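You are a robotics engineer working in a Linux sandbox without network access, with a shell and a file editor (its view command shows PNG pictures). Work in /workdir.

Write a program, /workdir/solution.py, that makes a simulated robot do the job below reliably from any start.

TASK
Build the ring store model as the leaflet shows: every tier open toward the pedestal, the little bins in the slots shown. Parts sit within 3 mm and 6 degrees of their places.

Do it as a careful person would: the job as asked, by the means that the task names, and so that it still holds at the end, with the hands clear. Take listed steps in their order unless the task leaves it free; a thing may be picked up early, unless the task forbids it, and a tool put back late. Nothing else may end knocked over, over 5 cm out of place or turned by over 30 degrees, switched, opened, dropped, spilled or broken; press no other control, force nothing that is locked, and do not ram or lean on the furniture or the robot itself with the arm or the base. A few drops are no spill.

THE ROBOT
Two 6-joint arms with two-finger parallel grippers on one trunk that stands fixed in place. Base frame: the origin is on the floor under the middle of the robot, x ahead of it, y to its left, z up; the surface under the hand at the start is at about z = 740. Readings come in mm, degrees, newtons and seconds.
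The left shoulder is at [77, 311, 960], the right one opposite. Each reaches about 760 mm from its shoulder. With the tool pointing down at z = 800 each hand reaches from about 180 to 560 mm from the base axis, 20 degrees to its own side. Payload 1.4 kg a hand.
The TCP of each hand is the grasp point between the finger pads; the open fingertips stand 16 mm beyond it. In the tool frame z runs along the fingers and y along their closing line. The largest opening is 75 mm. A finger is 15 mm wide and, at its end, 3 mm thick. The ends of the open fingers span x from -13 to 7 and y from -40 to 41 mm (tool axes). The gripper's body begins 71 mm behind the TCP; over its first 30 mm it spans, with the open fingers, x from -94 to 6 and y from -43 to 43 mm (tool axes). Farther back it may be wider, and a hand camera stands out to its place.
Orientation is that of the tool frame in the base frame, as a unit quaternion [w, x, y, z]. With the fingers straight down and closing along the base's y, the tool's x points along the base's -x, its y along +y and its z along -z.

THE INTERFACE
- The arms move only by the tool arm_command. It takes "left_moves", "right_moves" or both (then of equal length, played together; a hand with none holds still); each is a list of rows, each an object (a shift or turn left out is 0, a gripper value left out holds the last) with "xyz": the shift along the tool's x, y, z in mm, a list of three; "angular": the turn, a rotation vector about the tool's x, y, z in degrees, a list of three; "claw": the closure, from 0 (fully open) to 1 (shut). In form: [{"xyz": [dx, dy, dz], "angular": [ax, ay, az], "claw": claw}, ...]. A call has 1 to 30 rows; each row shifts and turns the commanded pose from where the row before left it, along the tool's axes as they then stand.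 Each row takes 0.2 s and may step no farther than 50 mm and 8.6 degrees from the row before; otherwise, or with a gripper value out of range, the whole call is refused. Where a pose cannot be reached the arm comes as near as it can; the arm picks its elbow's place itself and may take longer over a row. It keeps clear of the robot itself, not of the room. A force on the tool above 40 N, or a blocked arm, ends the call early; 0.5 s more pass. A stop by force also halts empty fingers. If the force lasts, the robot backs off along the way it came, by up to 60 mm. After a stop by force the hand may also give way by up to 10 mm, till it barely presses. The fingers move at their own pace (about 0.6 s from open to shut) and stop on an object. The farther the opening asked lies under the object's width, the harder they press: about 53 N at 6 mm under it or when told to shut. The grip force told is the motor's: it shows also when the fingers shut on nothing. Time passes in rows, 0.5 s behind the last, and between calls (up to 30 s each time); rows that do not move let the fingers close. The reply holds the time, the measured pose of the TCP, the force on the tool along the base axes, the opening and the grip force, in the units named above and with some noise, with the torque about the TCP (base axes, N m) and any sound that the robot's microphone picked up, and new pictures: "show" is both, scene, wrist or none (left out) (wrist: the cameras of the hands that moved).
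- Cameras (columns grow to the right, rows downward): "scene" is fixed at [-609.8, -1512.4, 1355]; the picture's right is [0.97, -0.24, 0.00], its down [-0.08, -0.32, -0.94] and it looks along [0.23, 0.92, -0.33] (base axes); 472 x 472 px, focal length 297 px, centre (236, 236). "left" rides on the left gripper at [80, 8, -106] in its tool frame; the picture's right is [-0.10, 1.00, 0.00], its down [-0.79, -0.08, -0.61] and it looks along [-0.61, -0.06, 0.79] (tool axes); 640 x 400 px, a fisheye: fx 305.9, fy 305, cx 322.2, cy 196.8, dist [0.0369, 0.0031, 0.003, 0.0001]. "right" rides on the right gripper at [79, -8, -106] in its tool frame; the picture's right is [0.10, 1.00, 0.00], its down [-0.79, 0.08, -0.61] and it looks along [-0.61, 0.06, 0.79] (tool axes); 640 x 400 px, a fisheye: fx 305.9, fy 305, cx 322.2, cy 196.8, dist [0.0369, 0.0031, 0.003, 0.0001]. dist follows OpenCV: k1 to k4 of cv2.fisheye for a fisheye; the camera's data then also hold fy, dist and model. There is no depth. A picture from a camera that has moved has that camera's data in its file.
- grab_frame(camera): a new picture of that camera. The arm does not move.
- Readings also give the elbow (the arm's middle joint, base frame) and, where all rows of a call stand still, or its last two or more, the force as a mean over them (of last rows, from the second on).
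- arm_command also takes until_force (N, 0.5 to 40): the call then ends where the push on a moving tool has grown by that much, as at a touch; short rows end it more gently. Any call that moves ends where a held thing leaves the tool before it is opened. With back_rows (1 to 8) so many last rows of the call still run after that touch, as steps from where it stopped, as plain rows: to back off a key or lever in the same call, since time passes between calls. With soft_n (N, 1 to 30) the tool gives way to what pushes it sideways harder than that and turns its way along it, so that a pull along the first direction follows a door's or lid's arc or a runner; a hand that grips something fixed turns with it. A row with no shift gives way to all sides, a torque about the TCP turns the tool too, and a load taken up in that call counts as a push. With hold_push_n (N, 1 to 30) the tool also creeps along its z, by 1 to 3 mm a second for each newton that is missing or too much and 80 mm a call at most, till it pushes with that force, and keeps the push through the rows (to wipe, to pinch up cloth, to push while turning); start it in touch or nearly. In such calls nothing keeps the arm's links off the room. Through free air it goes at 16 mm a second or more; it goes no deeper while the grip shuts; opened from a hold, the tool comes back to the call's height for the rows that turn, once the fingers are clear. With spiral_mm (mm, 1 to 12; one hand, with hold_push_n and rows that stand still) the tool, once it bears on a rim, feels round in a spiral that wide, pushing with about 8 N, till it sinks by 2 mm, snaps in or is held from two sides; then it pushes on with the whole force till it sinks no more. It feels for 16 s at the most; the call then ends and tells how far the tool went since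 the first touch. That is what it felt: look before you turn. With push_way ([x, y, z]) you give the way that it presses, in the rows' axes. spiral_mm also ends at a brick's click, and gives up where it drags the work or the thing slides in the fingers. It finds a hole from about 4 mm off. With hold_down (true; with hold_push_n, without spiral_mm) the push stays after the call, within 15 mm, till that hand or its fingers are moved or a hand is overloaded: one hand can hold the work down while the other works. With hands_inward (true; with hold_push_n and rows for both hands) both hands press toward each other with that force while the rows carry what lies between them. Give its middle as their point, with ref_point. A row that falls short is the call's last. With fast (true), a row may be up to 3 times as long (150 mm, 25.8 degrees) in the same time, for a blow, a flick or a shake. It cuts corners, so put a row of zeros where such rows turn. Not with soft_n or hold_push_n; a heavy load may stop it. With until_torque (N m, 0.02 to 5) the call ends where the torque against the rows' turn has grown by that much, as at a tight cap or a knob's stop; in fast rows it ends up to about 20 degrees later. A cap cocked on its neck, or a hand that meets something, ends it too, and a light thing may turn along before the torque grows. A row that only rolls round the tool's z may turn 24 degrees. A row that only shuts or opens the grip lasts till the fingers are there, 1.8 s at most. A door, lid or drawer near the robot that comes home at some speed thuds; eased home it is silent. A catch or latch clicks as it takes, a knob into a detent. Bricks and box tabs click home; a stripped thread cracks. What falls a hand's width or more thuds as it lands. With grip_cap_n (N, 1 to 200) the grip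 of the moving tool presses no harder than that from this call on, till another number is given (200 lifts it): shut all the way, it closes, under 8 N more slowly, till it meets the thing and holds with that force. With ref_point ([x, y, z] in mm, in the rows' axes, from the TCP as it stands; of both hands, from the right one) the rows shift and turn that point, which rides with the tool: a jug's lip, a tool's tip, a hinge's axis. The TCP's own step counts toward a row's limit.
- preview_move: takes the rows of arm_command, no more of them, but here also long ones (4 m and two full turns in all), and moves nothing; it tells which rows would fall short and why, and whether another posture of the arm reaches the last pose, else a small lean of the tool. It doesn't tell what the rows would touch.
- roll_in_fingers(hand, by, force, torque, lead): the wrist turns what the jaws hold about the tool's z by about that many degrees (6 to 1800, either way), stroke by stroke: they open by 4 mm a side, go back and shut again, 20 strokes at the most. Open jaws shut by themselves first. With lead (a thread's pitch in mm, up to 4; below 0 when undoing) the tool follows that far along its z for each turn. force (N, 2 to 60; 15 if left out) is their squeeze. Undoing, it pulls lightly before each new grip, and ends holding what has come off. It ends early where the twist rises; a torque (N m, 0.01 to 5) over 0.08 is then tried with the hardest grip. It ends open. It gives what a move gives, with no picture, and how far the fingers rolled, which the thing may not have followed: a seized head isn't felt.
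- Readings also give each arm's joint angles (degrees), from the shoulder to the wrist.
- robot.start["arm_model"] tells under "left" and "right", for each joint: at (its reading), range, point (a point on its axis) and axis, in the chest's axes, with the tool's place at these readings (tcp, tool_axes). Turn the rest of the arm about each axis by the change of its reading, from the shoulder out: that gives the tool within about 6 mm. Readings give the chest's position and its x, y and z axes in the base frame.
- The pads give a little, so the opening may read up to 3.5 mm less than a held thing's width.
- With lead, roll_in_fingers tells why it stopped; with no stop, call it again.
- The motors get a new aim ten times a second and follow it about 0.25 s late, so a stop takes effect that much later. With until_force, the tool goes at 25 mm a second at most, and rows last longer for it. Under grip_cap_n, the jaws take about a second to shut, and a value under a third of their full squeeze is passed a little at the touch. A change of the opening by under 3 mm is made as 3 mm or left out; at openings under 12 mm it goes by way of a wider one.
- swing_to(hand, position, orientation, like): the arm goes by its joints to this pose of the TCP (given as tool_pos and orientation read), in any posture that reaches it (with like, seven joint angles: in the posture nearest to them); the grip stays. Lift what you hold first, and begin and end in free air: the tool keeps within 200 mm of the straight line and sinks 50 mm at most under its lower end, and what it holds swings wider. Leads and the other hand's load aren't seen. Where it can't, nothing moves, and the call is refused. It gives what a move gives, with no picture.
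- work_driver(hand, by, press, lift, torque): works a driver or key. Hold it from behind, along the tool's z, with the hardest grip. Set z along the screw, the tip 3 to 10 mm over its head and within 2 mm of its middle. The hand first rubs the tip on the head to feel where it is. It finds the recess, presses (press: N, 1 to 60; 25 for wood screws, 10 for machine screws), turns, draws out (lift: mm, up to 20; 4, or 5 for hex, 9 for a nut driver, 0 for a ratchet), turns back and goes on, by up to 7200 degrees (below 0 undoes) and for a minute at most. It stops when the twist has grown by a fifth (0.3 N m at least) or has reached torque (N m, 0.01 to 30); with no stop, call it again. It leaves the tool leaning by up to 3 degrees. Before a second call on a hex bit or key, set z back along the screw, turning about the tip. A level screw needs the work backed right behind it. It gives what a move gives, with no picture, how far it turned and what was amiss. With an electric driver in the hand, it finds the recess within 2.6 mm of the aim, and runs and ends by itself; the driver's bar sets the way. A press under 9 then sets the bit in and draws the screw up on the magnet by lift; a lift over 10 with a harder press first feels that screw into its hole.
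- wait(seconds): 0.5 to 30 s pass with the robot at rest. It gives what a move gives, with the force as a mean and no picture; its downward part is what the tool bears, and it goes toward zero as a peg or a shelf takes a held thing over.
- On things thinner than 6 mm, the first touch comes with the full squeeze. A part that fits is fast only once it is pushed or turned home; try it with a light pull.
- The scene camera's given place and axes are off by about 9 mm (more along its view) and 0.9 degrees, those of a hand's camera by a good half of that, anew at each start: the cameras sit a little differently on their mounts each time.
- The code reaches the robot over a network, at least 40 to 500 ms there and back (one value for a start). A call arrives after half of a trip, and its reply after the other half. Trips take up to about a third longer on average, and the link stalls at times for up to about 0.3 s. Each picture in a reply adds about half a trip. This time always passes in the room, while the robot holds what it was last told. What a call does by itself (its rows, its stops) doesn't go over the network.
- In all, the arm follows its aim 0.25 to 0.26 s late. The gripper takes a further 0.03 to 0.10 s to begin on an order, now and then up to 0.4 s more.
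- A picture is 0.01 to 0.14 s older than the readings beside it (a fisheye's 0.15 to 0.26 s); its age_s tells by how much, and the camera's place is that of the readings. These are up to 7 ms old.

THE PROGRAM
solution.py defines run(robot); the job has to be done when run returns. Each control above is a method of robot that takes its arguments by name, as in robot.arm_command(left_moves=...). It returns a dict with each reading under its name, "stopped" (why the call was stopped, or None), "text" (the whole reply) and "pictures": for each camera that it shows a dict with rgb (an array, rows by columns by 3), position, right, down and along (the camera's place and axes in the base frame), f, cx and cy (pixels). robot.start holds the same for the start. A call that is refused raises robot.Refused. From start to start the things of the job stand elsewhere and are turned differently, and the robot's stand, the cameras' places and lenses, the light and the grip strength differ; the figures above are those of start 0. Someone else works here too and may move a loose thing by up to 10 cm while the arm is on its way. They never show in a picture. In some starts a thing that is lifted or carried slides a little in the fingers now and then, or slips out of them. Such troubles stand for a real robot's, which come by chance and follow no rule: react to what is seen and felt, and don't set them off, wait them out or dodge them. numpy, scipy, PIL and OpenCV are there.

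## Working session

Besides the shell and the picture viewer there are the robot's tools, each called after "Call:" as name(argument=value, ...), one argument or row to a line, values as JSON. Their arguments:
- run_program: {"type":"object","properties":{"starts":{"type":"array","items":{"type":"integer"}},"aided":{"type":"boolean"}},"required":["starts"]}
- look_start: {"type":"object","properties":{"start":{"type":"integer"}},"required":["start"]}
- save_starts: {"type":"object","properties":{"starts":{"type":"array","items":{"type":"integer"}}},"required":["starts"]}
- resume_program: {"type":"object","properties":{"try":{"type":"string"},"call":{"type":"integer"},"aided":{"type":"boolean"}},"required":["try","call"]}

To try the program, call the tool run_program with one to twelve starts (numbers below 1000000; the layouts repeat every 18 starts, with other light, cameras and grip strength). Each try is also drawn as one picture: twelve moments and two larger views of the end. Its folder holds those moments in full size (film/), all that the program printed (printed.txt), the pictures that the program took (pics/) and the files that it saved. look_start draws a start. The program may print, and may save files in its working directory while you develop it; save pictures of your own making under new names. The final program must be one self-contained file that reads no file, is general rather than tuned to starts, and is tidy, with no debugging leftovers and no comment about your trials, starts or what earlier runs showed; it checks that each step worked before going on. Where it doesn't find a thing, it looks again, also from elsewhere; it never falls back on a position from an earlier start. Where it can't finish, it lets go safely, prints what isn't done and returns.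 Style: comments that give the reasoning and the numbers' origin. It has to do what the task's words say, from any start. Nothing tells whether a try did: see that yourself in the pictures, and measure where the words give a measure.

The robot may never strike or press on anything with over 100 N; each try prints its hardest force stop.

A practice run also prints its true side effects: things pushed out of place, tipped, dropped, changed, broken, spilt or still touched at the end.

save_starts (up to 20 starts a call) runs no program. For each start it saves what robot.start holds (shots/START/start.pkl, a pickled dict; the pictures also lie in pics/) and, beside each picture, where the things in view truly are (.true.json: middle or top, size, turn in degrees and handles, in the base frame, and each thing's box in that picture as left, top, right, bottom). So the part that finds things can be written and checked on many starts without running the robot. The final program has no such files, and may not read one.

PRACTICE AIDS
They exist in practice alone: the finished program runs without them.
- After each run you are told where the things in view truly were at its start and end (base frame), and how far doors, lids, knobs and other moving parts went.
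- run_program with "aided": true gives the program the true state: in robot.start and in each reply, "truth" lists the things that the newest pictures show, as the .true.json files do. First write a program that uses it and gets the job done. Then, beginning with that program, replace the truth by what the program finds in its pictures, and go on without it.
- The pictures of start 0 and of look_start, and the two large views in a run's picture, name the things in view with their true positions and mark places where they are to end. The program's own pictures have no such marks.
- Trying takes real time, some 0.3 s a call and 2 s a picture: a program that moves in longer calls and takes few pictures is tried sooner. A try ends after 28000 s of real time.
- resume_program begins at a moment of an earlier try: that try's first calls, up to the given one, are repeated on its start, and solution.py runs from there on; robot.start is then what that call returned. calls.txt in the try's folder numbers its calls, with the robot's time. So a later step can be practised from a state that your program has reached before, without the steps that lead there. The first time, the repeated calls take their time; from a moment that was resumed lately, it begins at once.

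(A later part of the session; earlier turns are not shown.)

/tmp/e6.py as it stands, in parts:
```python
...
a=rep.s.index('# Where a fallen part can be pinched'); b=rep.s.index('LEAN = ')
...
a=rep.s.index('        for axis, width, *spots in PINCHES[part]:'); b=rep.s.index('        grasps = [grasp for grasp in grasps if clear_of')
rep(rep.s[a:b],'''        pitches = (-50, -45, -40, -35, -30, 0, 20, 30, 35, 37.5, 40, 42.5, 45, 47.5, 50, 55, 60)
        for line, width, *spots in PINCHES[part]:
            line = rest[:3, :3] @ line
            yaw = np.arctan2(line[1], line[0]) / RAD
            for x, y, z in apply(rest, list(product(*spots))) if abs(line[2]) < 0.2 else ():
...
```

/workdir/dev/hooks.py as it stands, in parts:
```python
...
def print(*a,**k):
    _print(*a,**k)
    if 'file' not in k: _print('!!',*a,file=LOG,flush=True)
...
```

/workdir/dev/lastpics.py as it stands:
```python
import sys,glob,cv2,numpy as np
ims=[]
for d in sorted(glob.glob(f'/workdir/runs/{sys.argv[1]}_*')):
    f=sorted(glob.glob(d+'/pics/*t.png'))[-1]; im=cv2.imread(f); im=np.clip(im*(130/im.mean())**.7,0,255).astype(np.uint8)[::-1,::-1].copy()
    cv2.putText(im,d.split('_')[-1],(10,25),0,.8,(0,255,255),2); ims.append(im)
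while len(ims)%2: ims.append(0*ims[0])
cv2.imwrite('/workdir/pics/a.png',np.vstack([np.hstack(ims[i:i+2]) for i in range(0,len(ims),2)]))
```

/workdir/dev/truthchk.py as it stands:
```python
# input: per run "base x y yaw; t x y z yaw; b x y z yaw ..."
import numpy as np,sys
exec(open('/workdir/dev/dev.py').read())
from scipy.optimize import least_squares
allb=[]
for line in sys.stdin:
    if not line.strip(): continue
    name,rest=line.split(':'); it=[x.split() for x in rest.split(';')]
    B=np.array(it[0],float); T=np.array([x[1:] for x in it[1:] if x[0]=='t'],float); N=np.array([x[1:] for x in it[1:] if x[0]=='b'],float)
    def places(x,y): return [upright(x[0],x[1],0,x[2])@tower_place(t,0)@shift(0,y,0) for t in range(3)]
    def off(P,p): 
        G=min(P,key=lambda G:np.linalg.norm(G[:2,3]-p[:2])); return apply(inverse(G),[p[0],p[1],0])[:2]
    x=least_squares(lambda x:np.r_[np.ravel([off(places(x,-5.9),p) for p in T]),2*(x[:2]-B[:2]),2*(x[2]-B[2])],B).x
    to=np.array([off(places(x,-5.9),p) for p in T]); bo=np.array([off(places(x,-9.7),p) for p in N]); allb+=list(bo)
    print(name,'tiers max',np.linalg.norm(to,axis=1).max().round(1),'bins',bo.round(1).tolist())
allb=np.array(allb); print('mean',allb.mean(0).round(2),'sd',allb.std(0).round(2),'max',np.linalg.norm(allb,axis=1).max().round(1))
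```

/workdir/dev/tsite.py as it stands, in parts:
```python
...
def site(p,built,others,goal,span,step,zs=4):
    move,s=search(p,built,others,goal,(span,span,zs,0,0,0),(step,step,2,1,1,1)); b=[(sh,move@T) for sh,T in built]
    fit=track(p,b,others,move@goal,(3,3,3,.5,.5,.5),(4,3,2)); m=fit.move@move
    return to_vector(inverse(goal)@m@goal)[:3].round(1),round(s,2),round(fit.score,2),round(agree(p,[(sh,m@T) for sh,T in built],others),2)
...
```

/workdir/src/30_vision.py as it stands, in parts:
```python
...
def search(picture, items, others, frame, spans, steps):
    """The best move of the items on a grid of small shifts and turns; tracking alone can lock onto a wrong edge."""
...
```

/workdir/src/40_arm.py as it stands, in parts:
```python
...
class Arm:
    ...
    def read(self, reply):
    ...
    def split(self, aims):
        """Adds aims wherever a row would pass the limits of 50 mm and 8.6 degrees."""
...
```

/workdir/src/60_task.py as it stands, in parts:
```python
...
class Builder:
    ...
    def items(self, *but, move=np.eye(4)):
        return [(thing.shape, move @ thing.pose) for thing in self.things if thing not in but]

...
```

View /workdir/pics/a.png

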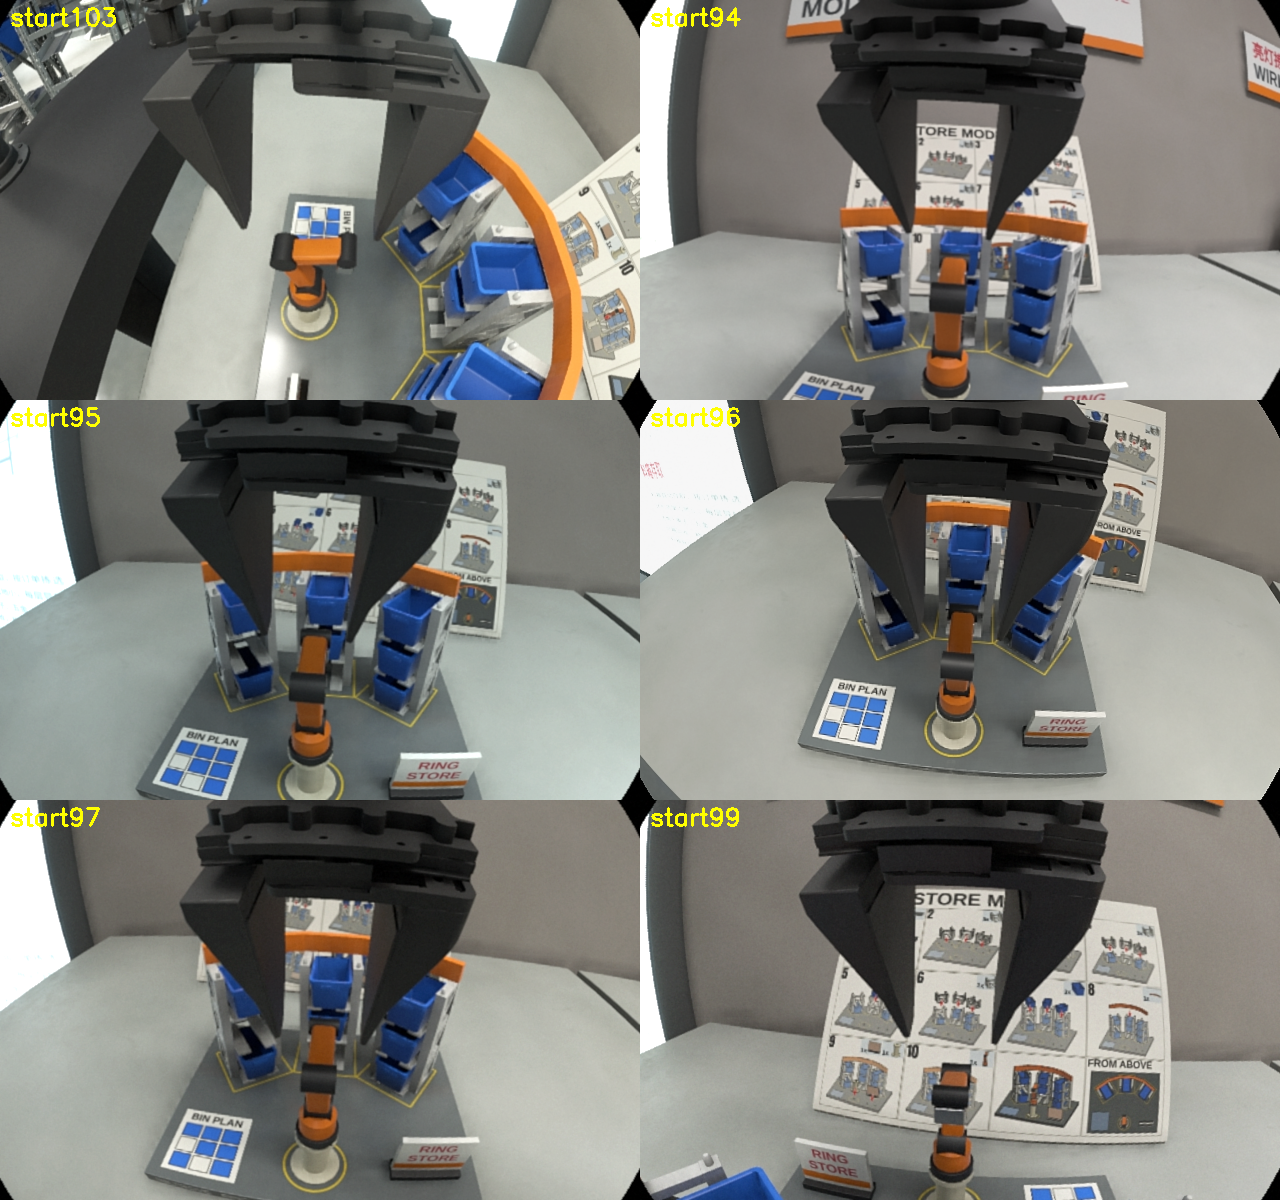

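```bash
cd /workdir; cat > /tmp/beam.py <<'E'
import glob,cv2,numpy as np,sys,os
ims=[]
for d in sys.argv[1:]:
    fs=sorted(glob.glob(f'/workdir/runs/{d}/pics/*t.png'),key=lambda f:int(os.path.basename(f).split('_')[0]))[-26:]
    sc=[]
    for f in fs:
        im=cv2.imread(f).astype(float); o=(im[...,2]-.8*im[...,1]-.2*im[...,0])/(im.mean(2)+10); sc.append((o>.35).sum())
    print(d,[(os.path.basename(f)[:3],s) for f,s in zip(fs,sc)])
    k=max(i for i,s in enumerate(sc) if s>.55*max(sc))
    im=cv2.imread(fs[k]); im=np.clip(im*(130/im.mean())**.7,0,255).astype(np.uint8)[::-1,::-1].copy()
    cv2.putText(im,d+' '+os.path.basename(fs[k]),(10,25),0,.7,(0,255,255),2); ims.append(im)
cv2.imwrite('/workdir/pics/a.png',np.hstack(ims))
E
python /tmp/beam.py 060_start92 061_start99 | cut -c1-700; grep -v "s arm_command$" runs/061_start103/calls.txt | cut -c1-200
```

```text
060_start92 [('446', np.int64(10407)), ('447', np.int64(10515)), ('450', np.int64(6404)), ('451', np.int64(179)), ('454', np.int64(775)), ('458', np.int64(942)), ('461', np.int64(904)), ('463', np.int64(906)), ('464', np.int64(896)), ('467', np.int64(306)), ('470', np.int64(1622)), ('473', np.int64(1971)), ('477', np.int64(242)), ('480', np.int64(362)), ('482', np.int64(351)), ('483', np.int64(402)), ('486', np.int64(281)), ('489', np.int64(1479)), ('493', np.int64(2099)), ('494', np.int64(1359)), ('496', np.int64(2171)), ('500', np.int64(2240)), ('503', np.int64(2380)), ('505', np.int64(2387)), ('506', np.int64(2424)), ('509', np.int64(1460))]
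061_start99 [('427', np.int64(3596)), ('432', np.int64(2593)), ('435', np.int64(3882)), ('437', np.int64(3836)), ('442', np.int64(3689)), ('446', np.int64(2487)), ('451', np.int64(2679)), ('452', np.int64(1995)), ('455', np.int64(3015)), ('458', np.int64(1806)), ('462', np.int64(1548)), ('465', np.int64(4987)), ('468', np.int64(1792)), ('469', np.int64(1141)), ('472', np.int64(3359)), ('474', np.int64(1361)), ('477', np.int64(2444)), ('482', np.int64(2894)), ('487', np.int64(1874)), ('488', np.int64(2166)), ('490', np.int64(2685)), ('494', np.int64(3348)), ('497', np.int64(3247)), ('499', np.int64(3243)), ('500', np.int64(3352)), ('503', np.int64(2798))]
1 2.0 s swing_to
2 3.9 s swing_to
53 219.2 s swing_to
524 1873.3 s swing_to
528 1882.9 s swing_to
```

View /workdir/pics/a.png

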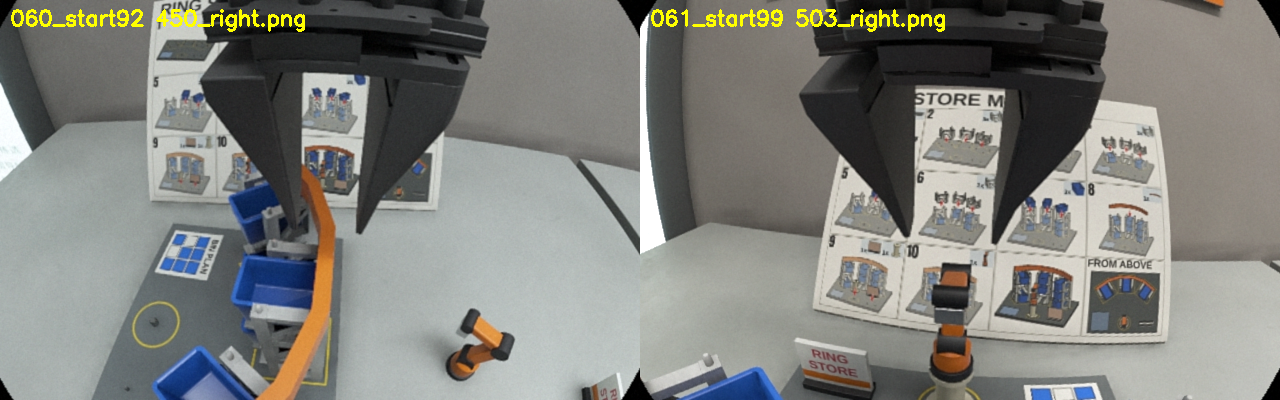

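```bash
cd /workdir; cat > /tmp/beam.py <<'E'
import glob,cv2,numpy as np,sys,os
d=sys.argv[1]
fs=sorted(glob.glob(f'/workdir/runs/{d}/pics/*t.png'),key=lambda f:int(os.path.basename(f).split('_')[0]))[-int(sys.argv[2]):][:12]
ims=[]
for f in fs:
    im=cv2.imread(f); im=np.clip(im*(130/im.mean())**.7,0,255).astype(np.uint8)[::-1,::-1].copy(); im=cv2.resize(im,(320,200))
    cv2.putText(im,os.path.basename(f),(5,15),0,.5,(0,255,255),1); ims.append(im)
cv2.imwrite('/workdir/pics/a.png',np.vstack([np.hstack(ims[i:i+4]) for i in range(0,12,4)]))
E
python /tmp/beam.py 061_start99 34
```

```text
(no output)
```

View /workdir/pics/a.png

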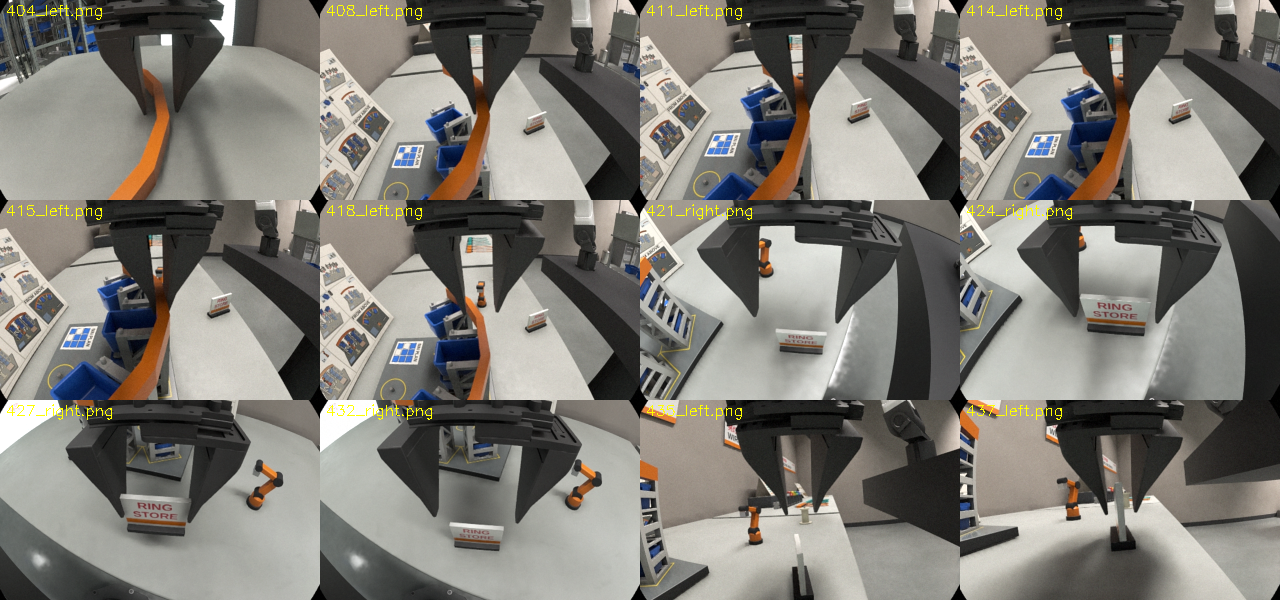

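Call:
run_program(
  starts=[104,105,106,107,108,109],
)

```text
start 104: the program ran to its end; ended at 1419 s after 457 calls; force stops 0; side effects: none; picture: runs/062_start104/film.png
truly, at the start (base frame, mm): model base middle [423.0, 3.0, 751.0], turned -97.0 degrees; rack tier middle [230.0, 236.0, 762.0], turned -10.0 degrees; rack tier middle [241.0, 322.0, 762.0], turned -76.0 degrees; rack tier middle [415.0, 515.0, 762.0], turned -87.0 degrees; model bin middle [415.0, -216.0, 755.0], turned -77.0 degrees; model bin middle [233.0, -213.0, 755.0], turned -87.0 degrees; rack tier middle [225.0, 451.0, 762.0], turned -1.0 degrees; rack tier middle [355.0, 232.0, 762.0], turned -92.0 degrees; rack tier middle [309.0, 479.0, 762.0], turned -9.0 degrees; model bin middle [422.0, -330.0, 755.0], turned -67.0 degrees; model bin middle [340.0, -336.0, 755.0], turned 169.0 degrees; rack tier middle [235.0, 50.0, 762.0], turned -126.0 degrees; rack tier middle [450.0, 227.0, 762.0], turned -110.0 degrees; rack tier middle [462.0, 339.0, 762.0], turned -70.0 degrees; model bin middle [551.0, -217.0, 755.0], turned -98.0 degrees; model bin middle [339.0, -234.0, 755.0], turned 141.0 degrees
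truly, at the end (base frame, mm): model base middle [423.0, 3.0, 751.0], turned -97.0 degrees; rack tier middle [457.0, -82.0, 854.0], turned -132.0 degrees; rack tier middle [476.0, 78.0, 854.0], turned -62.0 degrees; rack tier middle [457.0, -83.0, 776.0], turned -132.0 degrees; model bin middle [454.0, -79.0, 850.0], turned 49.0 degrees; model bin middle [473.0, 77.0, 850.0], turned -62.0 degrees; rack tier middle [492.0, -5.0, 854.0], turned -96.0 degrees; rack tier middle [476.0, 78.0, 776.0], turned -62.0 degrees; rack tier middle [476.0, 78.0, 815.0], turned -62.0 degrees; model bin middle [453.0, -80.0, 811.0], turned -132.0 degrees; model bin middle [489.0, -4.0, 850.0], turned -96.0 degrees; rack tier middle [457.0, -83.0, 815.0], turned -132.0 degrees; rack tier middle [492.0, -5.0, 776.0], turned -96.0 degrees; rack tier middle [492.0, -5.0, 815.0], turned -96.0 degrees; model bin middle [489.0, -4.0, 811.0], turned -97.0 degrees; model bin middle [473.0, 76.0, 772.0], turned 118.0 degrees
Setback: the bin does not show in the fingers.
Setback: the bin does not show in the fingers.
The ring store is built.

start 105: the program ran to its end; ended at 1361 s after 430 calls; force stops 0; side effects: none; picture: runs/062_start105/film.png
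truly, at the start (base frame, mm): model base middle [445.0, 40.0, 751.0], turned -90.0 degrees; rack tier middle [295.0, 260.0, 762.0], turned -82.0 degrees; rack tier middle [268.0, 343.0, 762.0], turned -92.0 degrees; rack tier middle [328.0, 428.0, 762.0], turned 2.0 degrees; model bin middle [277.0, 11.0, 755.0], turned -48.0 degrees; model bin middle [391.0, -408.0, 755.0], turned -133.0 degrees; rack tier middle [417.0, 259.0, 762.0], turned 95.0 degrees; rack tier middle [312.0, 548.0, 762.0], turned 98.0 degrees; rack tier middle [369.0, 346.0, 762.0], turned 12.0 degrees; model bin middle [269.0, -104.0, 755.0], turned -56.0 degrees; model bin middle [425.0, -509.0, 755.0], turned -65.0 degrees; rack tier middle [422.0, 479.0, 762.0], turned -31.0 degrees; rack tier middle [473.0, 343.0, 762.0], turned -87.0 degrees; rack tier middle [604.0, 529.0, 762.0], turned -141.0 degrees; model bin middle [396.0, -286.0, 755.0], turned -76.0 degrees; model bin middle [507.0, -205.0, 755.0], turned 10.0 degrees
truly, at the end (base frame, mm): model base middle [445.0, 40.0, 751.0], turned -90.0 degrees; rack tier middle [488.0, 121.0, 854.0], turned -55.0 degrees; rack tier middle [514.0, 40.0, 776.0], turned -90.0 degrees; model bin middle [486.0, 119.0, 772.0], turned 125.0 degrees; model bin middle [486.0, 120.0, 850.0], turned -54.0 degrees; rack tier middle [514.0, 40.0, 854.0], turned -90.0 degrees; rack tier middle [514.0, 40.0, 815.0], turned -90.0 degrees; rack tier middle [488.0, 121.0, 815.0], turned -55.0 degrees; model bin middle [511.0, 40.0, 811.0], turned 91.0 degrees; rack tier middle [489.0, -41.0, 776.0], turned -125.0 degrees; rack tier middle [488.0, 121.0, 776.0], turned -55.0 degrees; rack tier middle [488.0, -41.0, 854.0], turned -125.0 degrees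; model bin middle [485.0, -38.0, 850.0], turned -125.0 degrees; model bin middle [510.0, 40.0, 850.0], turned 91.0 degrees; curved tie beam middle [514.0, 41.0, 880.0], turned -90.0 degrees; model pedestal middle [373.0, 40.0, 782.0], turned 127.0 degrees
The ring store is built.

start 106: the program ran to its end; ended at 1777 s after 538 calls; force stops 0; side effects: none; picture: runs/062_start106/film.png
truly, at the start (base frame, mm): model base middle [437.0, -95.0, 751.0], turned -89.0 degrees; rack tier middle [250.0, 6.0, 762.0], turned 12.0 degrees; rack tier middle [314.0, 133.0, 762.0], turned -142.0 degrees; rack tier middle [221.0, 257.0, 762.0], turned -122.0 degrees; model bin middle [358.0, -558.0, 755.0], turned 21.0 degrees; model bin middle [355.0, -476.0, 755.0], turned 44.0 degrees; rack tier middle [247.0, -171.0, 762.0], turned 94.0 degrees; rack tier middle [329.0, 328.0, 762.0], turned -93.0 degrees; rack tier middle [451.0, 190.0, 762.0], turned 49.0 degrees; model bin middle [272.0, -310.0, 755.0], turned 54.0 degrees; model bin middle [228.0, -569.0, 755.0], turned 143.0 degrees; rack tier middle [444.0, 104.0, 762.0], turned -92.0 degrees; rack tier middle [219.0, 115.0, 762.0], turned 55.0 degrees; rack tier middle [463.0, 299.0, 762.0], turned -169.0 degrees; model bin middle [480.0, -383.0, 755.0], turned -156.0 degrees; model bin middle [377.0, -381.0, 755.0], turned 123.0 degrees
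truly, at the end (base frame, mm): model base middle [437.0, -95.0, 751.0], turned -89.0 degrees; rack tier middle [482.0, -175.0, 815.0], turned -124.0 degrees; rack tier middle [482.0, -175.0, 776.0], turned -124.0 degrees; rack tier middle [506.0, -93.0, 854.0], turned -89.0 degrees; model bin middle [503.0, -92.0, 811.0], turned 90.0 degrees; model bin middle [478.0, -173.0, 811.0], turned 57.0 degrees; rack tier middle [482.0, -174.0, 854.0], turned -124.0 degrees; rack tier middle [506.0, -93.0, 815.0], turned -89.0 degrees; rack tier middle [479.0, -13.0, 815.0], turned -54.0 degrees; model bin middle [502.0, -92.0, 850.0], turned 91.0 degrees; model bin middle [478.0, -172.0, 850.0], turned -124.0 degrees; rack tier middle [506.0, -93.0, 776.0], turned -89.0 degrees; rack tier middle [479.0, -12.0, 854.0], turned -54.0 degrees; rack tier middle [478.0, -13.0, 776.0], turned -54.0 degrees; model bin middle [478.0, -172.0, 772.0], turned -125.0 degrees; model bin middle [476.0, -14.0, 772.0], turned 125.0 degrees
The ring store is built.

start 107: the program ran to its end; ended at 1543 s after 486 calls; force stops 0; side effects: none; picture: runs/062_start107/film.png
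truly, at the start (base frame, mm): model base middle [383.0, 39.0, 751.0], turned 2.0 degrees; rack tier middle [288.0, 213.0, 762.0], turned 115.0 degrees; rack tier middle [292.0, 361.0, 762.0], turned 54.0 degrees; rack tier middle [280.0, 473.0, 762.0], turned 88.0 degrees; model bin middle [366.0, -237.0, 755.0], turned -154.0 degrees; model bin middle [340.0, -449.0, 755.0], turned -136.0 degrees; rack tier middle [481.0, 216.0, 762.0], turned -90.0 degrees; rack tier middle [380.0, 299.0, 762.0], turned -82.0 degrees; rack tier middle [442.0, 420.0, 762.0], turned -84.0 degrees; model bin middle [650.0, -343.0, 755.0], turned 173.0 degrees; model bin middle [421.0, -423.0, 755.0], turned -79.0 degrees; rack tier middle [471.0, 305.0, 762.0], turned -111.0 degrees; rack tier middle [365.0, 530.0, 762.0], turned -164.0 degrees; rack tier middle [634.0, 456.0, 762.0], turned 124.0 degrees; model bin middle [310.0, -307.0, 755.0], turned 87.0 degrees; model bin middle [586.0, -145.0, 755.0], turned 9.0 degrees
truly, at the end (base frame, mm): model base middle [383.0, 39.0, 751.0], turned 2.0 degrees; rack tier middle [300.0, 79.0, 854.0], turned 38.0 degrees; rack tier middle [380.0, 109.0, 776.0], turned 2.0 degrees; rack tier middle [380.0, 109.0, 815.0], turned 2.0 degrees; model bin middle [380.0, 106.0, 811.0], turned 2.0 degrees; rack tier middle [462.0, 87.0, 815.0], turned -33.0 degrees; rack tier middle [462.0, 87.0, 854.0], turned -33.0 degrees; model bin middle [380.0, 106.0, 850.0], turned -178.0 degrees; model bin middle [461.0, 84.0, 811.0], turned -33.0 degrees; rack tier middle [380.0, 109.0, 854.0], turned 2.0 degrees; rack tier middle [300.0, 80.0, 776.0], turned 37.0 degrees; rack tier middle [300.0, 80.0, 815.0], turned 37.0 degrees; model bin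 middle [303.0, 77.0, 850.0], turned 37.0 degrees; model bin middle [461.0, 84.0, 850.0], turned 148.0 degrees; curved tie beam middle [380.0, 109.0, 880.0], turned 3.0 degrees; model pedestal middle [386.0, -32.0, 782.0], turned -150.0 degrees
Setback: the left arm fell short: stopped in row 7 (left hand): the held thing left the tool; the commanded pose is now the measured one.
Setback: the tier has slipped out of the fingers.
The ring store is built.

start 108: the program ran to its end; ended at 1805 s after 602 calls; force stops 0; side effects: none; picture: runs/062_start108/film.png
truly, at the start (base frame, mm): model base middle [478.0, 46.0, 751.0], turned -88.0 degrees; rack tier middle [290.0, 257.0, 762.0], turned -37.0 degrees; rack tier middle [384.0, 250.0, 762.0], turned 79.0 degrees; rack tier middle [295.0, 474.0, 762.0], turned 49.0 degrees; model bin middle [372.0, -393.0, 755.0], turned 97.0 degrees; model bin middle [334.0, -502.0, 755.0], turned 62.0 degrees; rack tier middle [294.0, 128.0, 762.0], turned -18.0 degrees; rack tier middle [465.0, 392.0, 762.0], turned -52.0 degrees; rack tier middle [331.0, 359.0, 762.0], turned 65.0 degrees; model bin middle [296.0, -402.0, 755.0], turned 144.0 degrees; model bin middle [420.0, -152.0, 755.0], turned -94.0 degrees; rack tier middle [482.0, 266.0, 762.0], turned 157.0 degrees; rack tier middle [683.0, 404.0, 762.0], turned 115.0 degrees; rack tier middle [414.0, 516.0, 762.0], turned 163.0 degrees; model bin middle [310.0, -110.0, 755.0], turned 70.0 degrees; model bin middle [513.0, -181.0, 755.0], turned -66.0 degrees
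truly, at the end (base frame, mm): model base middle [478.0, 46.0, 751.0], turned -88.0 degrees; rack tier middle [519.0, 129.0, 776.0], turned -53.0 degrees; rack tier middle [519.0, 128.0, 854.0], turned -53.0 degrees; rack tier middle [519.0, 128.0, 815.0], turned -53.0 degrees; model bin middle [522.0, -33.0, 850.0], turned 57.0 degrees; rack tier middle [526.0, -33.0, 776.0], turned -123.0 degrees; model bin middle [517.0, 124.0, 850.0], turned 127.0 degrees; model bin middle [522.0, -31.0, 772.0], turned -122.0 degrees; rack tier middle [525.0, -33.0, 854.0], turned -123.0 degrees; rack tier middle [548.0, 48.0, 854.0], turned -88.0 degrees; rack tier middle [525.0, -33.0, 815.0], turned -123.0 degrees; model bin middle [516.0, 125.0, 772.0], turned 128.0 degrees; model bin middle [544.0, 49.0, 850.0], turned -87.0 degrees; model bin middle [521.0, -32.0, 811.0], turned 58.0 degrees; curved tie beam middle [548.0, 49.0, 880.0], turned -88.0 degrees; model pedestal middle [406.0, 43.0, 782.0], turned 7.0 degrees
The ring store is built.

start 109: the program ran to its end; ended at 1554 s after 500 calls; force stops 0; side effects: none; picture: runs/062_start109/film.png
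truly, at the start (base frame, mm): model base middle [495.0, -10.0, 751.0], turned -90.0 degrees; rack tier middle [337.0, 191.0, 762.0], turned 126.0 degrees; rack tier middle [328.0, 293.0, 762.0], turned -73.0 degrees; rack tier middle [381.0, 390.0, 762.0], turned 175.0 degrees; model bin middle [342.0, -428.0, 755.0], turned -167.0 degrees; model bin middle [677.0, -359.0, 755.0], turned 154.0 degrees; rack tier middle [430.0, 229.0, 762.0], turned -109.0 degrees; rack tier middle [711.0, 269.0, 762.0], turned 176.0 degrees; rack tier middle [469.0, 470.0, 762.0], turned -178.0 degrees; model bin middle [395.0, -265.0, 755.0], turned 47.0 degrees; model bin middle [378.0, -361.0, 755.0], turned -99.0 degrees; rack tier middle [526.0, 237.0, 762.0], turned 23.0 degrees; rack tier middle [648.0, 455.0, 762.0], turned -17.0 degrees; rack tier middle [485.0, 350.0, 762.0], turned -82.0 degrees; model bin middle [463.0, -343.0, 755.0], turned -20.0 degrees; model bin middle [322.0, 47.0, 755.0], turned 160.0 degrees
truly, at the end (base frame, mm): model base middle [495.0, -10.0, 751.0], turned -90.0 degrees; rack tier middle [538.0, -91.0, 815.0], turned -125.0 degrees; rack tier middle [564.0, -10.0, 776.0], turned -90.0 degrees; rack tier middle [564.0, -10.0, 815.0], turned -90.0 degrees; model bin middle [536.0, 69.0, 772.0], turned -54.0 degrees; model bin middle [537.0, -89.0, 850.0], turned 56.0 degrees; rack tier middle [538.0, 71.0, 776.0], turned -55.0 degrees; rack tier middle [564.0, -10.0, 854.0], turned -90.0 degrees; rack tier middle [538.0, 71.0, 854.0], turned -55.0 degrees; model bin middle [536.0, -89.0, 772.0], turned 55.0 degrees; model bin middle [561.0, -10.0, 811.0], turned -89.0 degrees; rack tier middle [538.0, 71.0, 815.0], turned -55.0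 degrees; rack tier middle [539.0, -91.0, 854.0], turned -125.0 degrees; rack tier middle [538.0, -91.0, 776.0], turned -125.0 degrees; model bin middle [560.0, -10.0, 850.0], turned -89.0 degrees; model bin middle [536.0, -89.0, 811.0], turned 55.0 degrees
The ring store is built.
```

```bash
cd /workdir; python dev/lastpics.py 062; python -c "
import cv2; a=cv2.imread('/workdir/pics/a.png'); cv2.imwrite('/workdir/pics/a.png',cv2.resize(a,None,fx=.75,fy=.75,interpolation=cv2.INTER_AREA))"; python dev/truthchk.py <<'E'
104: 423 3 -96.6; t 457 -82 854 -132; t 476 78 854 -62; t 457 -83 776 -132; b 454 -79 850 49; b 473 77 850 -62; t 492 -5 854 -96; t 476 78 776 -62; t 476 78 815 -62; b 453 -80 811 -132; b 489 -4 850 -96; t 457 -83 815 -132; t 492 -5 776 -96; t 492 -5 815 -96; b 489 -4 811 -97; b 473 76 772 118
105: 445 40 -90; t 488 121 854 -55; t 514 40 776 -90; b 486 119 772 125; b 486 120 850 -54; t 514 40 854 -90; t 514 40 815 -90; t 488 121 815 -55; b 511 40 811 91; t 489 -41 776 -125; t 488 121 776 -55; t 488 -41 854 -125; b 485 -38 850 -125; b 510 40 850 91
106: 437 -95 -89; t 482 -175 815 -124; t 482 -175 776 -124; t 506 -93 854 -89; b 503 -92 811 90; b 478 -173 811 57; t 482 -174 854 -124; t 506 -93 815 -89; t 479 -13 815 -54; b 502 -92 850 91; b 478 -172 850 -124; t 506 -93 776 -89; t 479 -12 854 -54; t 478 -13 776 -54; b 478 -172 772 -125; b 476 -14 772 125
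107: 383 39.5 2; t 300 79 854 38; t 380 109 776 2; t 380 109 815 2; b 380 106 811 2; t 462 87 815 -33; t 462 87 854 -33; b 380 106 850 -178; b 461 84 811 -33; t 380 109 854 2; t 300 80 776 37; t 300 80 815 37; b 303 77 850 37; b 461 84 850 148
108: 478 46 -88; t 519 129 776 -53; t 519 128 854 -53; t 519 128 815 -53; b 522 -33 850 57; t 526 -33 776 -123; b 517 124 850 127; b 522 -31 772 -122; t 525 -33 854 -123; t 548 48 854 -88; t 525 -33 815 -123; b 516 125 772 128; b 544 49 850 -87; b 521 -32 811 58
109: 495 -10 -90; t 538 -91 815 -125; t 564 -10 776 -90; t 564 -10 815 -90; b 536 69 772 -54; b 537 -89 850 56; t 538 71 776 -55; t 564 -10 854 -90; t 538 71 854 -55; b 536 -89 772 55; b 561 -10 811 -89; t 538 71 815 -55; t 539 -91 854 -125; t 538 -91 776 -125; b 560 -10 850 -89; b 536 -89 811 55
E
```

```text
104 tiers max 0.6 bins [[-0.7, -0.9], [-0.3, 0.6], [0.7, -1.0], [-0.8, 0.8], [-0.8, 0.8], [0.6, 0.1]]
105 tiers max 0.6 bins [[0.3, 0.8], [-0.5, 1.4], [0.1, 0.8], [-0.4, -0.9], [0.1, -0.2]]
106 tiers max 0.8 bins [[-1.3, 0.8], [0.9, -0.6], [-1.3, -0.2], [0.1, -1.2], [0.1, -1.2], [-0.7, 0.9]]
107 tiers max 0.9 bins [[-0.1, 1.0], [-0.1, 1.0], [0.6, 1.0], [0.5, -0.2], [0.6, 1.0]]
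108 tiers max 1.0 bins [[1.4, 1.1], [2.4, -0.5], [-0.3, -0.0], [1.0, -0.7], [-0.6, 0.3], [1.1, -0.3]]
109 tiers max 0.5 bins [[0.3, 0.8], [-0.8, 1.4], [-0.2, 0.6], [0.0, 0.9], [0.0, -0.1], [-0.2, 0.6]]
mean [0.06 0.26] sd [0.77 0.77] max 2.5
```

View /workdir/pics/a.png

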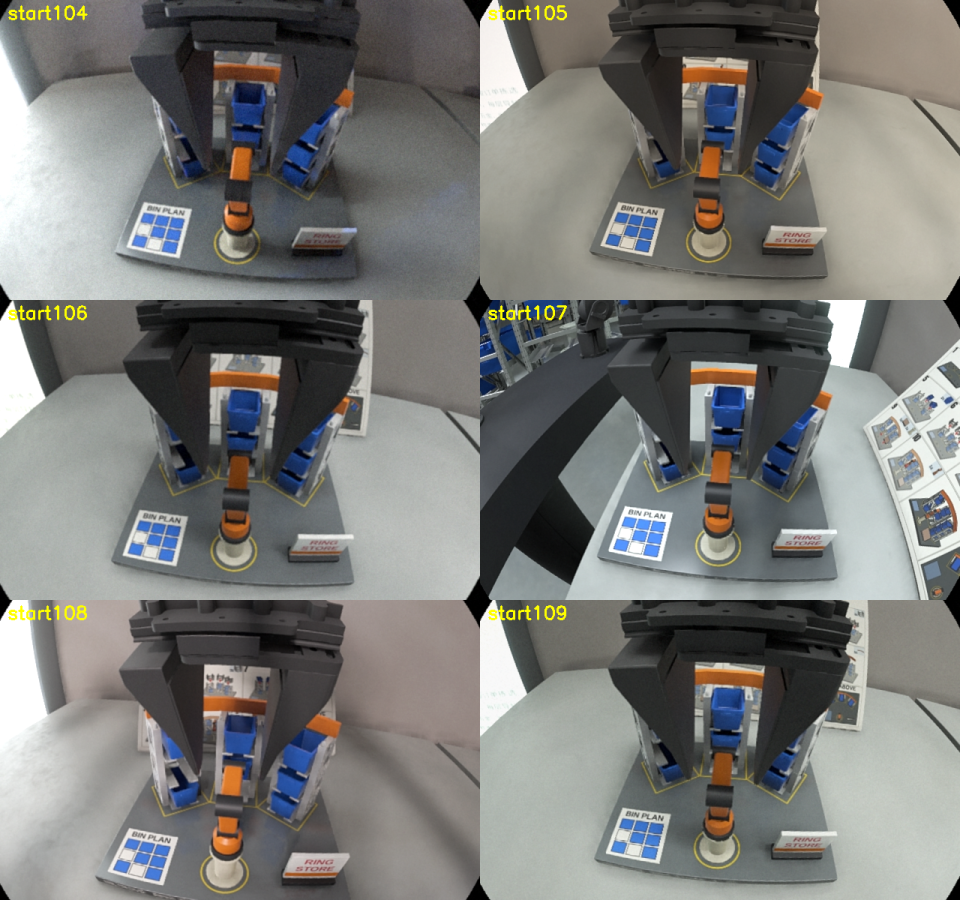

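```bash
cd /workdir; cp solution.py /tmp/solution_062.py; cp -r src /tmp/src_bak_062; cat dev/stub.py; cp dev/stub.py solution.py
```

```text
exec(open('/workdir/dev/hooks.py').read())
def run(robot): dev_run(robot)
```

Call:
run_program(
  starts=[104,103],
)

```text
start 104: the program ran to its end; ended at 1544 s after 489 calls; force stops 0; side effects: none; picture: runs/063_start104/film.png
truly, at the start (base frame, mm): model base middle [423.0, 3.0, 751.0], turned -97.0 degrees; rack tier middle [230.0, 236.0, 762.0], turned -10.0 degrees; rack tier middle [241.0, 322.0, 762.0], turned -76.0 degrees; rack tier middle [415.0, 515.0, 762.0], turned -87.0 degrees; model bin middle [415.0, -216.0, 755.0], turned -77.0 degrees; model bin middle [233.0, -213.0, 755.0], turned -87.0 degrees; rack tier middle [225.0, 451.0, 762.0], turned -1.0 degrees; rack tier middle [355.0, 232.0, 762.0], turned -92.0 degrees; rack tier middle [309.0, 479.0, 762.0], turned -9.0 degrees; model bin middle [422.0, -330.0, 755.0], turned -67.0 degrees; model bin middle [340.0, -336.0, 755.0], turned 169.0 degrees; rack tier middle [235.0, 50.0, 762.0], turned -126.0 degrees; rack tier middle [450.0, 227.0, 762.0], turned -110.0 degrees; rack tier middle [462.0, 339.0, 762.0], turned -70.0 degrees; model bin middle [551.0, -217.0, 755.0], turned -98.0 degrees; model bin middle [339.0, -234.0, 755.0], turned 141.0 degrees
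truly, at the end (base frame, mm): model base middle [423.0, 3.0, 751.0], turned -97.0 degrees; rack tier middle [457.0, -82.0, 854.0], turned -131.0 degrees; rack tier middle [476.0, 79.0, 854.0], turned -62.0 degrees; rack tier middle [457.0, -82.0, 776.0], turned -132.0 degrees; model bin middle [488.0, -3.0, 811.0], turned -97.0 degrees; model bin middle [474.0, 77.0, 850.0], turned -61.0 degrees; rack tier middle [492.0, -5.0, 854.0], turned -96.0 degrees; rack tier middle [476.0, 78.0, 776.0], turned -62.0 degrees; rack tier middle [492.0, -5.0, 815.0], turned -97.0 degrees; model bin middle [454.0, -81.0, 811.0], turned -132.0 degrees; model bin middle [455.0, -79.0, 850.0], turned 48.0 degrees; rack tier middle [457.0, -82.0, 815.0], turned -131.0 degrees; rack tier middle [492.0, -5.0, 776.0], turned -97.0 degrees; rack tier middle [476.0, 78.0, 815.0], turned -62.0 degrees; model bin middle [474.0, 77.0, 772.0], turned -62.0 degrees; model bin middle [489.0, -3.0, 850.0], turned -96.0 degrees
Setback: a bin is not where it was.
Setback: the bin does not show in the fingers.
Setback: the bin does not show in the fingers.
calls 489 MB 409 real 676 missing []

start 103: the program ran to its end; ended at 2019 s after 548 calls; force stops 0; side effects: none; picture: runs/063_start103/film.png
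truly, at the start (base frame, mm): model base middle [395.0, -60.0, 751.0], turned -90.0 degrees; rack tier middle [222.0, -53.0, 762.0], turned 2.0 degrees; rack tier middle [365.0, 288.0, 762.0], turned 173.0 degrees; rack tier middle [362.0, 379.0, 762.0], turned 26.0 degrees; model bin middle [219.0, -121.0, 755.0], turned 104.0 degrees; model bin middle [327.0, -398.0, 755.0], turned -100.0 degrees; rack tier middle [319.0, 140.0, 762.0], turned -72.0 degrees; rack tier middle [216.0, 149.0, 762.0], turned -173.0 degrees; rack tier middle [250.0, 360.0, 762.0], turned -135.0 degrees; model bin middle [358.0, -253.0, 755.0], turned -24.0 degrees; model bin middle [268.0, -582.0, 755.0], turned 100.0 degrees; rack tier middle [224.0, 43.0, 762.0], turned -63.0 degrees; rack tier middle [428.0, 172.0, 762.0], turned -15.0 degrees; rack tier middle [606.0, 210.0, 762.0], turned -172.0 degrees; model bin middle [249.0, -376.0, 755.0], turned -4.0 degrees; model bin middle [456.0, -436.0, 755.0], turned 75.0 degrees
truly, at the end (base frame, mm): model base middle [395.0, -60.0, 751.0], turned -90.0 degrees; rack tier middle [438.0, -141.0, 815.0], turned -125.0 degrees; rack tier middle [464.0, -60.0, 815.0], turned -91.0 degrees; rack tier middle [439.0, 21.0, 815.0], turned -55.0 degrees; model bin middle [435.0, -139.0, 850.0], turned 54.0 degrees; model bin middle [461.0, -60.0, 850.0], turned -90.0 degrees; rack tier middle [439.0, 21.0, 776.0], turned -55.0 degrees; rack tier middle [438.0, -142.0, 854.0], turned -125.0 degrees; rack tier middle [439.0, 20.0, 854.0], turned -55.0 degrees; model bin middle [459.0, -59.0, 811.0], turned -91.0 degrees; model bin middle [434.0, -140.0, 811.0], turned 54.0 degrees; rack tier middle [438.0, -141.0, 776.0], turned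 -125.0 degrees; rack tier middle [464.0, -60.0, 776.0], turned -90.0 degrees; rack tier middle [464.0, -60.0, 854.0], turned -91.0 degrees; model bin middle [436.0, 20.0, 850.0], turned 125.0 degrees; model bin middle [436.0, -139.0, 772.0], turned 54.0 degrees
Setback: the left arm fell short: stopped in row 25 (left hand): the held thing left the tool; the commanded pose is now the measured one.
Setback: the tier has slipped out of the fingers.
Setback: the right arm fell short: stopped in row 21 (right hand): the held thing left the tool; the commanded pose is now the measured one.
Setback: the figure has slipped out of the fingers.
calls 548 MB 445 real 862 missing []
```

```bash
cd /workdir; cp /tmp/solution_062.py solution.py; grep -n -B9 "does not show in the fingers" runs/063_start104/log.txt | cut -c1-170; for d in runs/063_start10[34]; do awk '/^==/{k=$6} / rel /{for(i=1;i<=NF;i++) if($i=="load") a[k]=a[k]" "$(i+1)} END{for(k in a) print k, a[k]}' $d/log.txt | python -c "
import sys,numpy as np
for l in sys.stdin:
    w=l.split(); v=np.array([x for x in w if x[0].isdigit()],float); print(w[0],len(v),np.percentile(v,[0,10,50,100]).round(2))"; done
```

```text
158-  grip 74 73.7 0.2
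159-  sits True [0.9 0.4 0.7] [-0.6  0.2  0.1  0.5] site 0.52
160-== call 290 real 397 bin [ 345. -337.  169.] Rw16y-90p-5 cost 0.5 -> bin 3 of the right tower 
161-  sight 0.78 moved [ 0.8  1.8  1.5 -0.2]
162-  sight 0.66 moved [ 0.2  0.1 -0.5  0.2]
163-  grip 28 17.2 0.1
164-  298 rel [-0.4 -0.9 72.  -0.4  0.2  0.1] site [0.  1.3 0.8] 0.47 load 0.56 [ 0.2 -0.6 -0.3] f [8. 5. 2.]
165-  302 rel [ 0.4 -0.  44.8  0.3 -0.1  0. ] site [0.1 1.6 0.2] 0.48 load 0.55 [ 0.2 -0.   0. ] f [-1. -1.  2.]
166-  303 rel [-0.3 -0.6 16.4 -0.2  0.1 -0.1] site [0.3 0.9 0.4] 0.48 load 0.46 [-0.3  0.4 -0.5] f [ 1. -1.  3.]
167:!! Setback: the bin does not show in the fingers.
168-  grip 1.0 0.0 0.2
169-  sight 0.70 moved [-0.4  0.1  2.  -1. ]
170-== call 312 real 425 bin [ 318. -180.  142.] Rw16y-90p-5 cost 0.5 -> bin 3 of the right tower 
171-  sight 0.70 moved [-1.3  0.5  0.9 -0.1]
172-  sight 0.42 moved [0. 0. 0. 0.]
173-  grip 28 16.9 0.0
174-  319 rel [ 0.7 -2.5 69.   0.4 -0.6  0.4] site [-1.   1.3  0.7] 0.47 load 0.56 [ 1.5 -0.4  0.5] f [7. 5. 1.]
175-  322 rel [-0.9 -0.3 45.1  0.1 -0.2 -0.1] site [0.1 1.5 0.1] 0.47 load 0.55 [ 0.3 -0.3  0.2] f [ 1. -0.  2.]
176-  323 rel [-1.  -1.  15.8 -0.5  0.3  0.2] site [0.3 1.6 0.2] 0.50 load 0.49 [-0.1  0.1 -0.6] f [ 0. -0.  2.]
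177:!! Setback: the bin does not show in the fingers.
figure 4 [0.66 0.66 0.66 0.7 ]
bin 47 [0.69 0.72 0.78 0.83]
tier 33 [0.5  0.56 0.58 0.63]
beam 5 [0.66 0.66 0.68 0.7 ]
pedestal 3 [0.6  0.61 0.65 0.67]
sign 3 [0.84 0.84 0.84 0.89]
figure 3 [0.56 0.56 0.58 0.6 ]
bin 50 [0.46 0.56 0.67 0.76]
tier 29 [0.45 0.49 0.53 0.57]
beam 5 [0.5  0.5  0.51 0.52]
pedestal 3 [0.61 0.62 0.65 0.66]
sign 4 [0.51 0.51 0.54 0.56]
```

```bash
cd /workdir; python -c "
import cv2; a=cv2.imread('runs/063_start104/m/290.jpg'); print(a.shape); cv2.imwrite('pics/a.png',cv2.resize(a[:760],None,fx=.85,fy=.85,interpolation=cv2.INTER_AREA))"
```

```text
(760, 1520, 3)
```

View /workdir/pics/a.png

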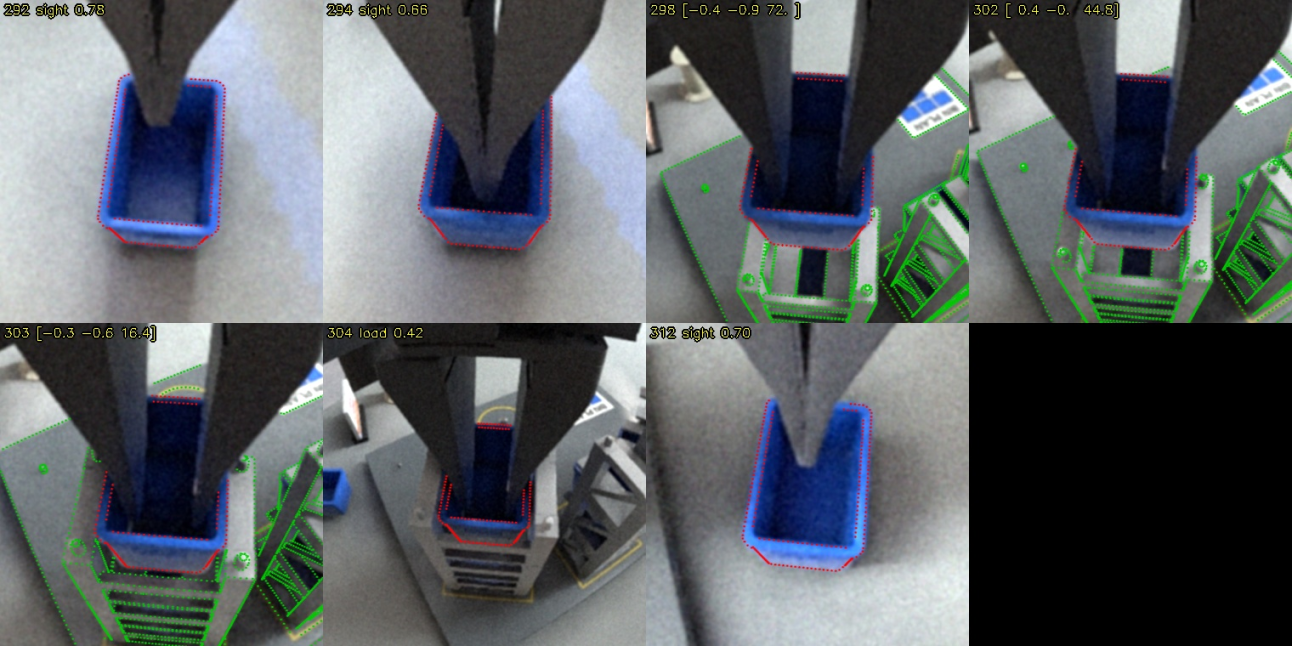

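```bash
cd /workdir; cat > /tmp/t.py <<'E'
import glob,re,numpy as np,collections
L=collections.defaultdict(list); S=collections.defaultdict(list); site=[]
for f in sorted(glob.glob('runs/0[3-6]*/log.txt')):
    if int(f[5:8])<36: continue
    for b in open(f).read().split('== call ')[1:]:
        h=b.split('\n')[0]; k=h.split()[3]
        for m in re.findall(r'\] ([\d.]+) load ([\d.]+)',b): L[k].append((float(m[1]),f[5:-8])); site.append((float(m[0]),f[5:-8]))
        if h.split()[4].startswith('['):
            m=re.search(r'sight ([\d.]+) moved',b)
            if m: S[k].append((float(m[1]),f[5:-8]))
for n,D in (('load',L),('first sight',S)):
    for k,v in D.items():
        a=np.array([x for x,_ in v]); print(n,k,len(a),np.percentile(a,[0,.3,1,3,10,50]).round(2),[d[4:]+'=%.2f'%x for x,d in sorted(v)[:5]])
print('site',np.percentile([x for x,_ in site],[0,.3,1,3,10,50]).round(2),sorted(site)[:3])
E
python /tmp/t.py; grep -h "^!! Setback" runs/0[45]*/log.txt runs/063*/log.txt | sed 's/row [0-9]*//' | cut -c13-90 | sort | uniq -c | sort -rn | head -30
```

```text
load tier 2210 [0.32 0.34 0.35 0.37 0.42 0.56] ['start59=0.32', 'start75=0.32', 'start98=0.32', 'start42=0.33', 'start42=0.33']
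load bin 2573 [0.44 0.51 0.55 0.59 0.64 0.72] ['start49=0.44', 'start64=0.44', 'start104=0.46', 'start49=0.47', 'start46=0.48']
load beam 614 [0.5  0.51 0.61 0.64 0.67 0.76] ['start104=0.50', 'start104=0.50', 'start104=0.51', 'start104=0.51', 'start104=0.52']
load sign 387 [0.5  0.5  0.51 0.53 0.6  0.66] ['start81=0.50', 'start81=0.50', 'start50=0.51', 'start81=0.51', 'start81=0.51']
load pedestal 217 [0.53 0.54 0.55 0.56 0.59 0.66] ['start39=0.53', 'start43=0.54', 'start37=0.55', 'start58=0.55', 'start73=0.55']
load figure 210 [0.46 0.47 0.47 0.48 0.51 0.58] ['start40=0.46', 'start58=0.47', 'start58=0.47', 'start76=0.47', 'start77=0.47']
first sight tier 792 [0.01 0.01 0.33 0.43 0.47 0.54] ['start31=0.01', 'start76=0.01', 'start83=0.01', 'start56=0.02', 'start70=0.03']
first sight bin 574 [0.   0.06 0.73 0.76 0.79 0.83] ['start85=0.00', 'start104=0.02', 'start51=0.08', 'start104=0.70', 'start104=0.71']
first sight beam 137 [0.58 0.61 0.66 0.69 0.73 0.8 ] ['start104=0.58', 'start104=0.65', 'start102=0.67', 'start84=0.68', 'start52=0.69']
first sight sign 83 [0.63 0.63 0.64 0.66 0.7  0.79] ['start101=0.63', 'start79=0.64', 'start29=0.66', 'start83=0.67', 'start103=0.67']
first sight pedestal 72 [0.02 0.02 0.03 0.46 0.52 0.68] ['start82=0.02', 'start82=0.04', 'start82=0.46', 'start45=0.48', 'start37=0.49']
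first sight figure 103 [0.52 0.53 0.55 0.56 0.58 0.64] ['start59=0.52', 'start79=0.55', 'start27=0.56', 'start38=0.56', 'start71=0.56']
site [0.39 0.45 0.47 0.49 0.52 0.59] [(0.39, '038_start40'), (0.4, '038_start40'), (0.42, '043_start58')]
     36 the tier has slipped out of the fingers.
     22 the model does not show where it was.
     22 the left arm fell short: chaos.
     17 the left arm fell short: stopped in  (left hand): the held thing left the tool
     15 the right arm fell short: chaos.
     14 a tier is not where it was.
      8 the figure has slipped out of the fingers.
      8 the beam has slipped out of the fingers.
      6 a bin is not where it was.
      5 the right arm fell short: stopped in  (right hand): the held thing left the to
      5 the right arm fell short: a pose was out of reach.
      5 the bin has slipped out of the fingers.
      4 the pedestal has slipped out of the fingers.
      3 the beam does not show in the fingers.
      3 a pedestal is not where it was.
      2 the tier does not show in the fingers.
      2 the bin does not show in the fingers.
      2 the beam does not go home.
      2 a sign is not where it was.
      1 the sign does not go home.
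      1 the left arm fell short: a pose was out of reach.
      1 the left arm does not reach there.
      1 the fingers did not get hold of the tier.
      1 the fingers did not get hold of the bin.
      1 a tier stands the other way round.
```

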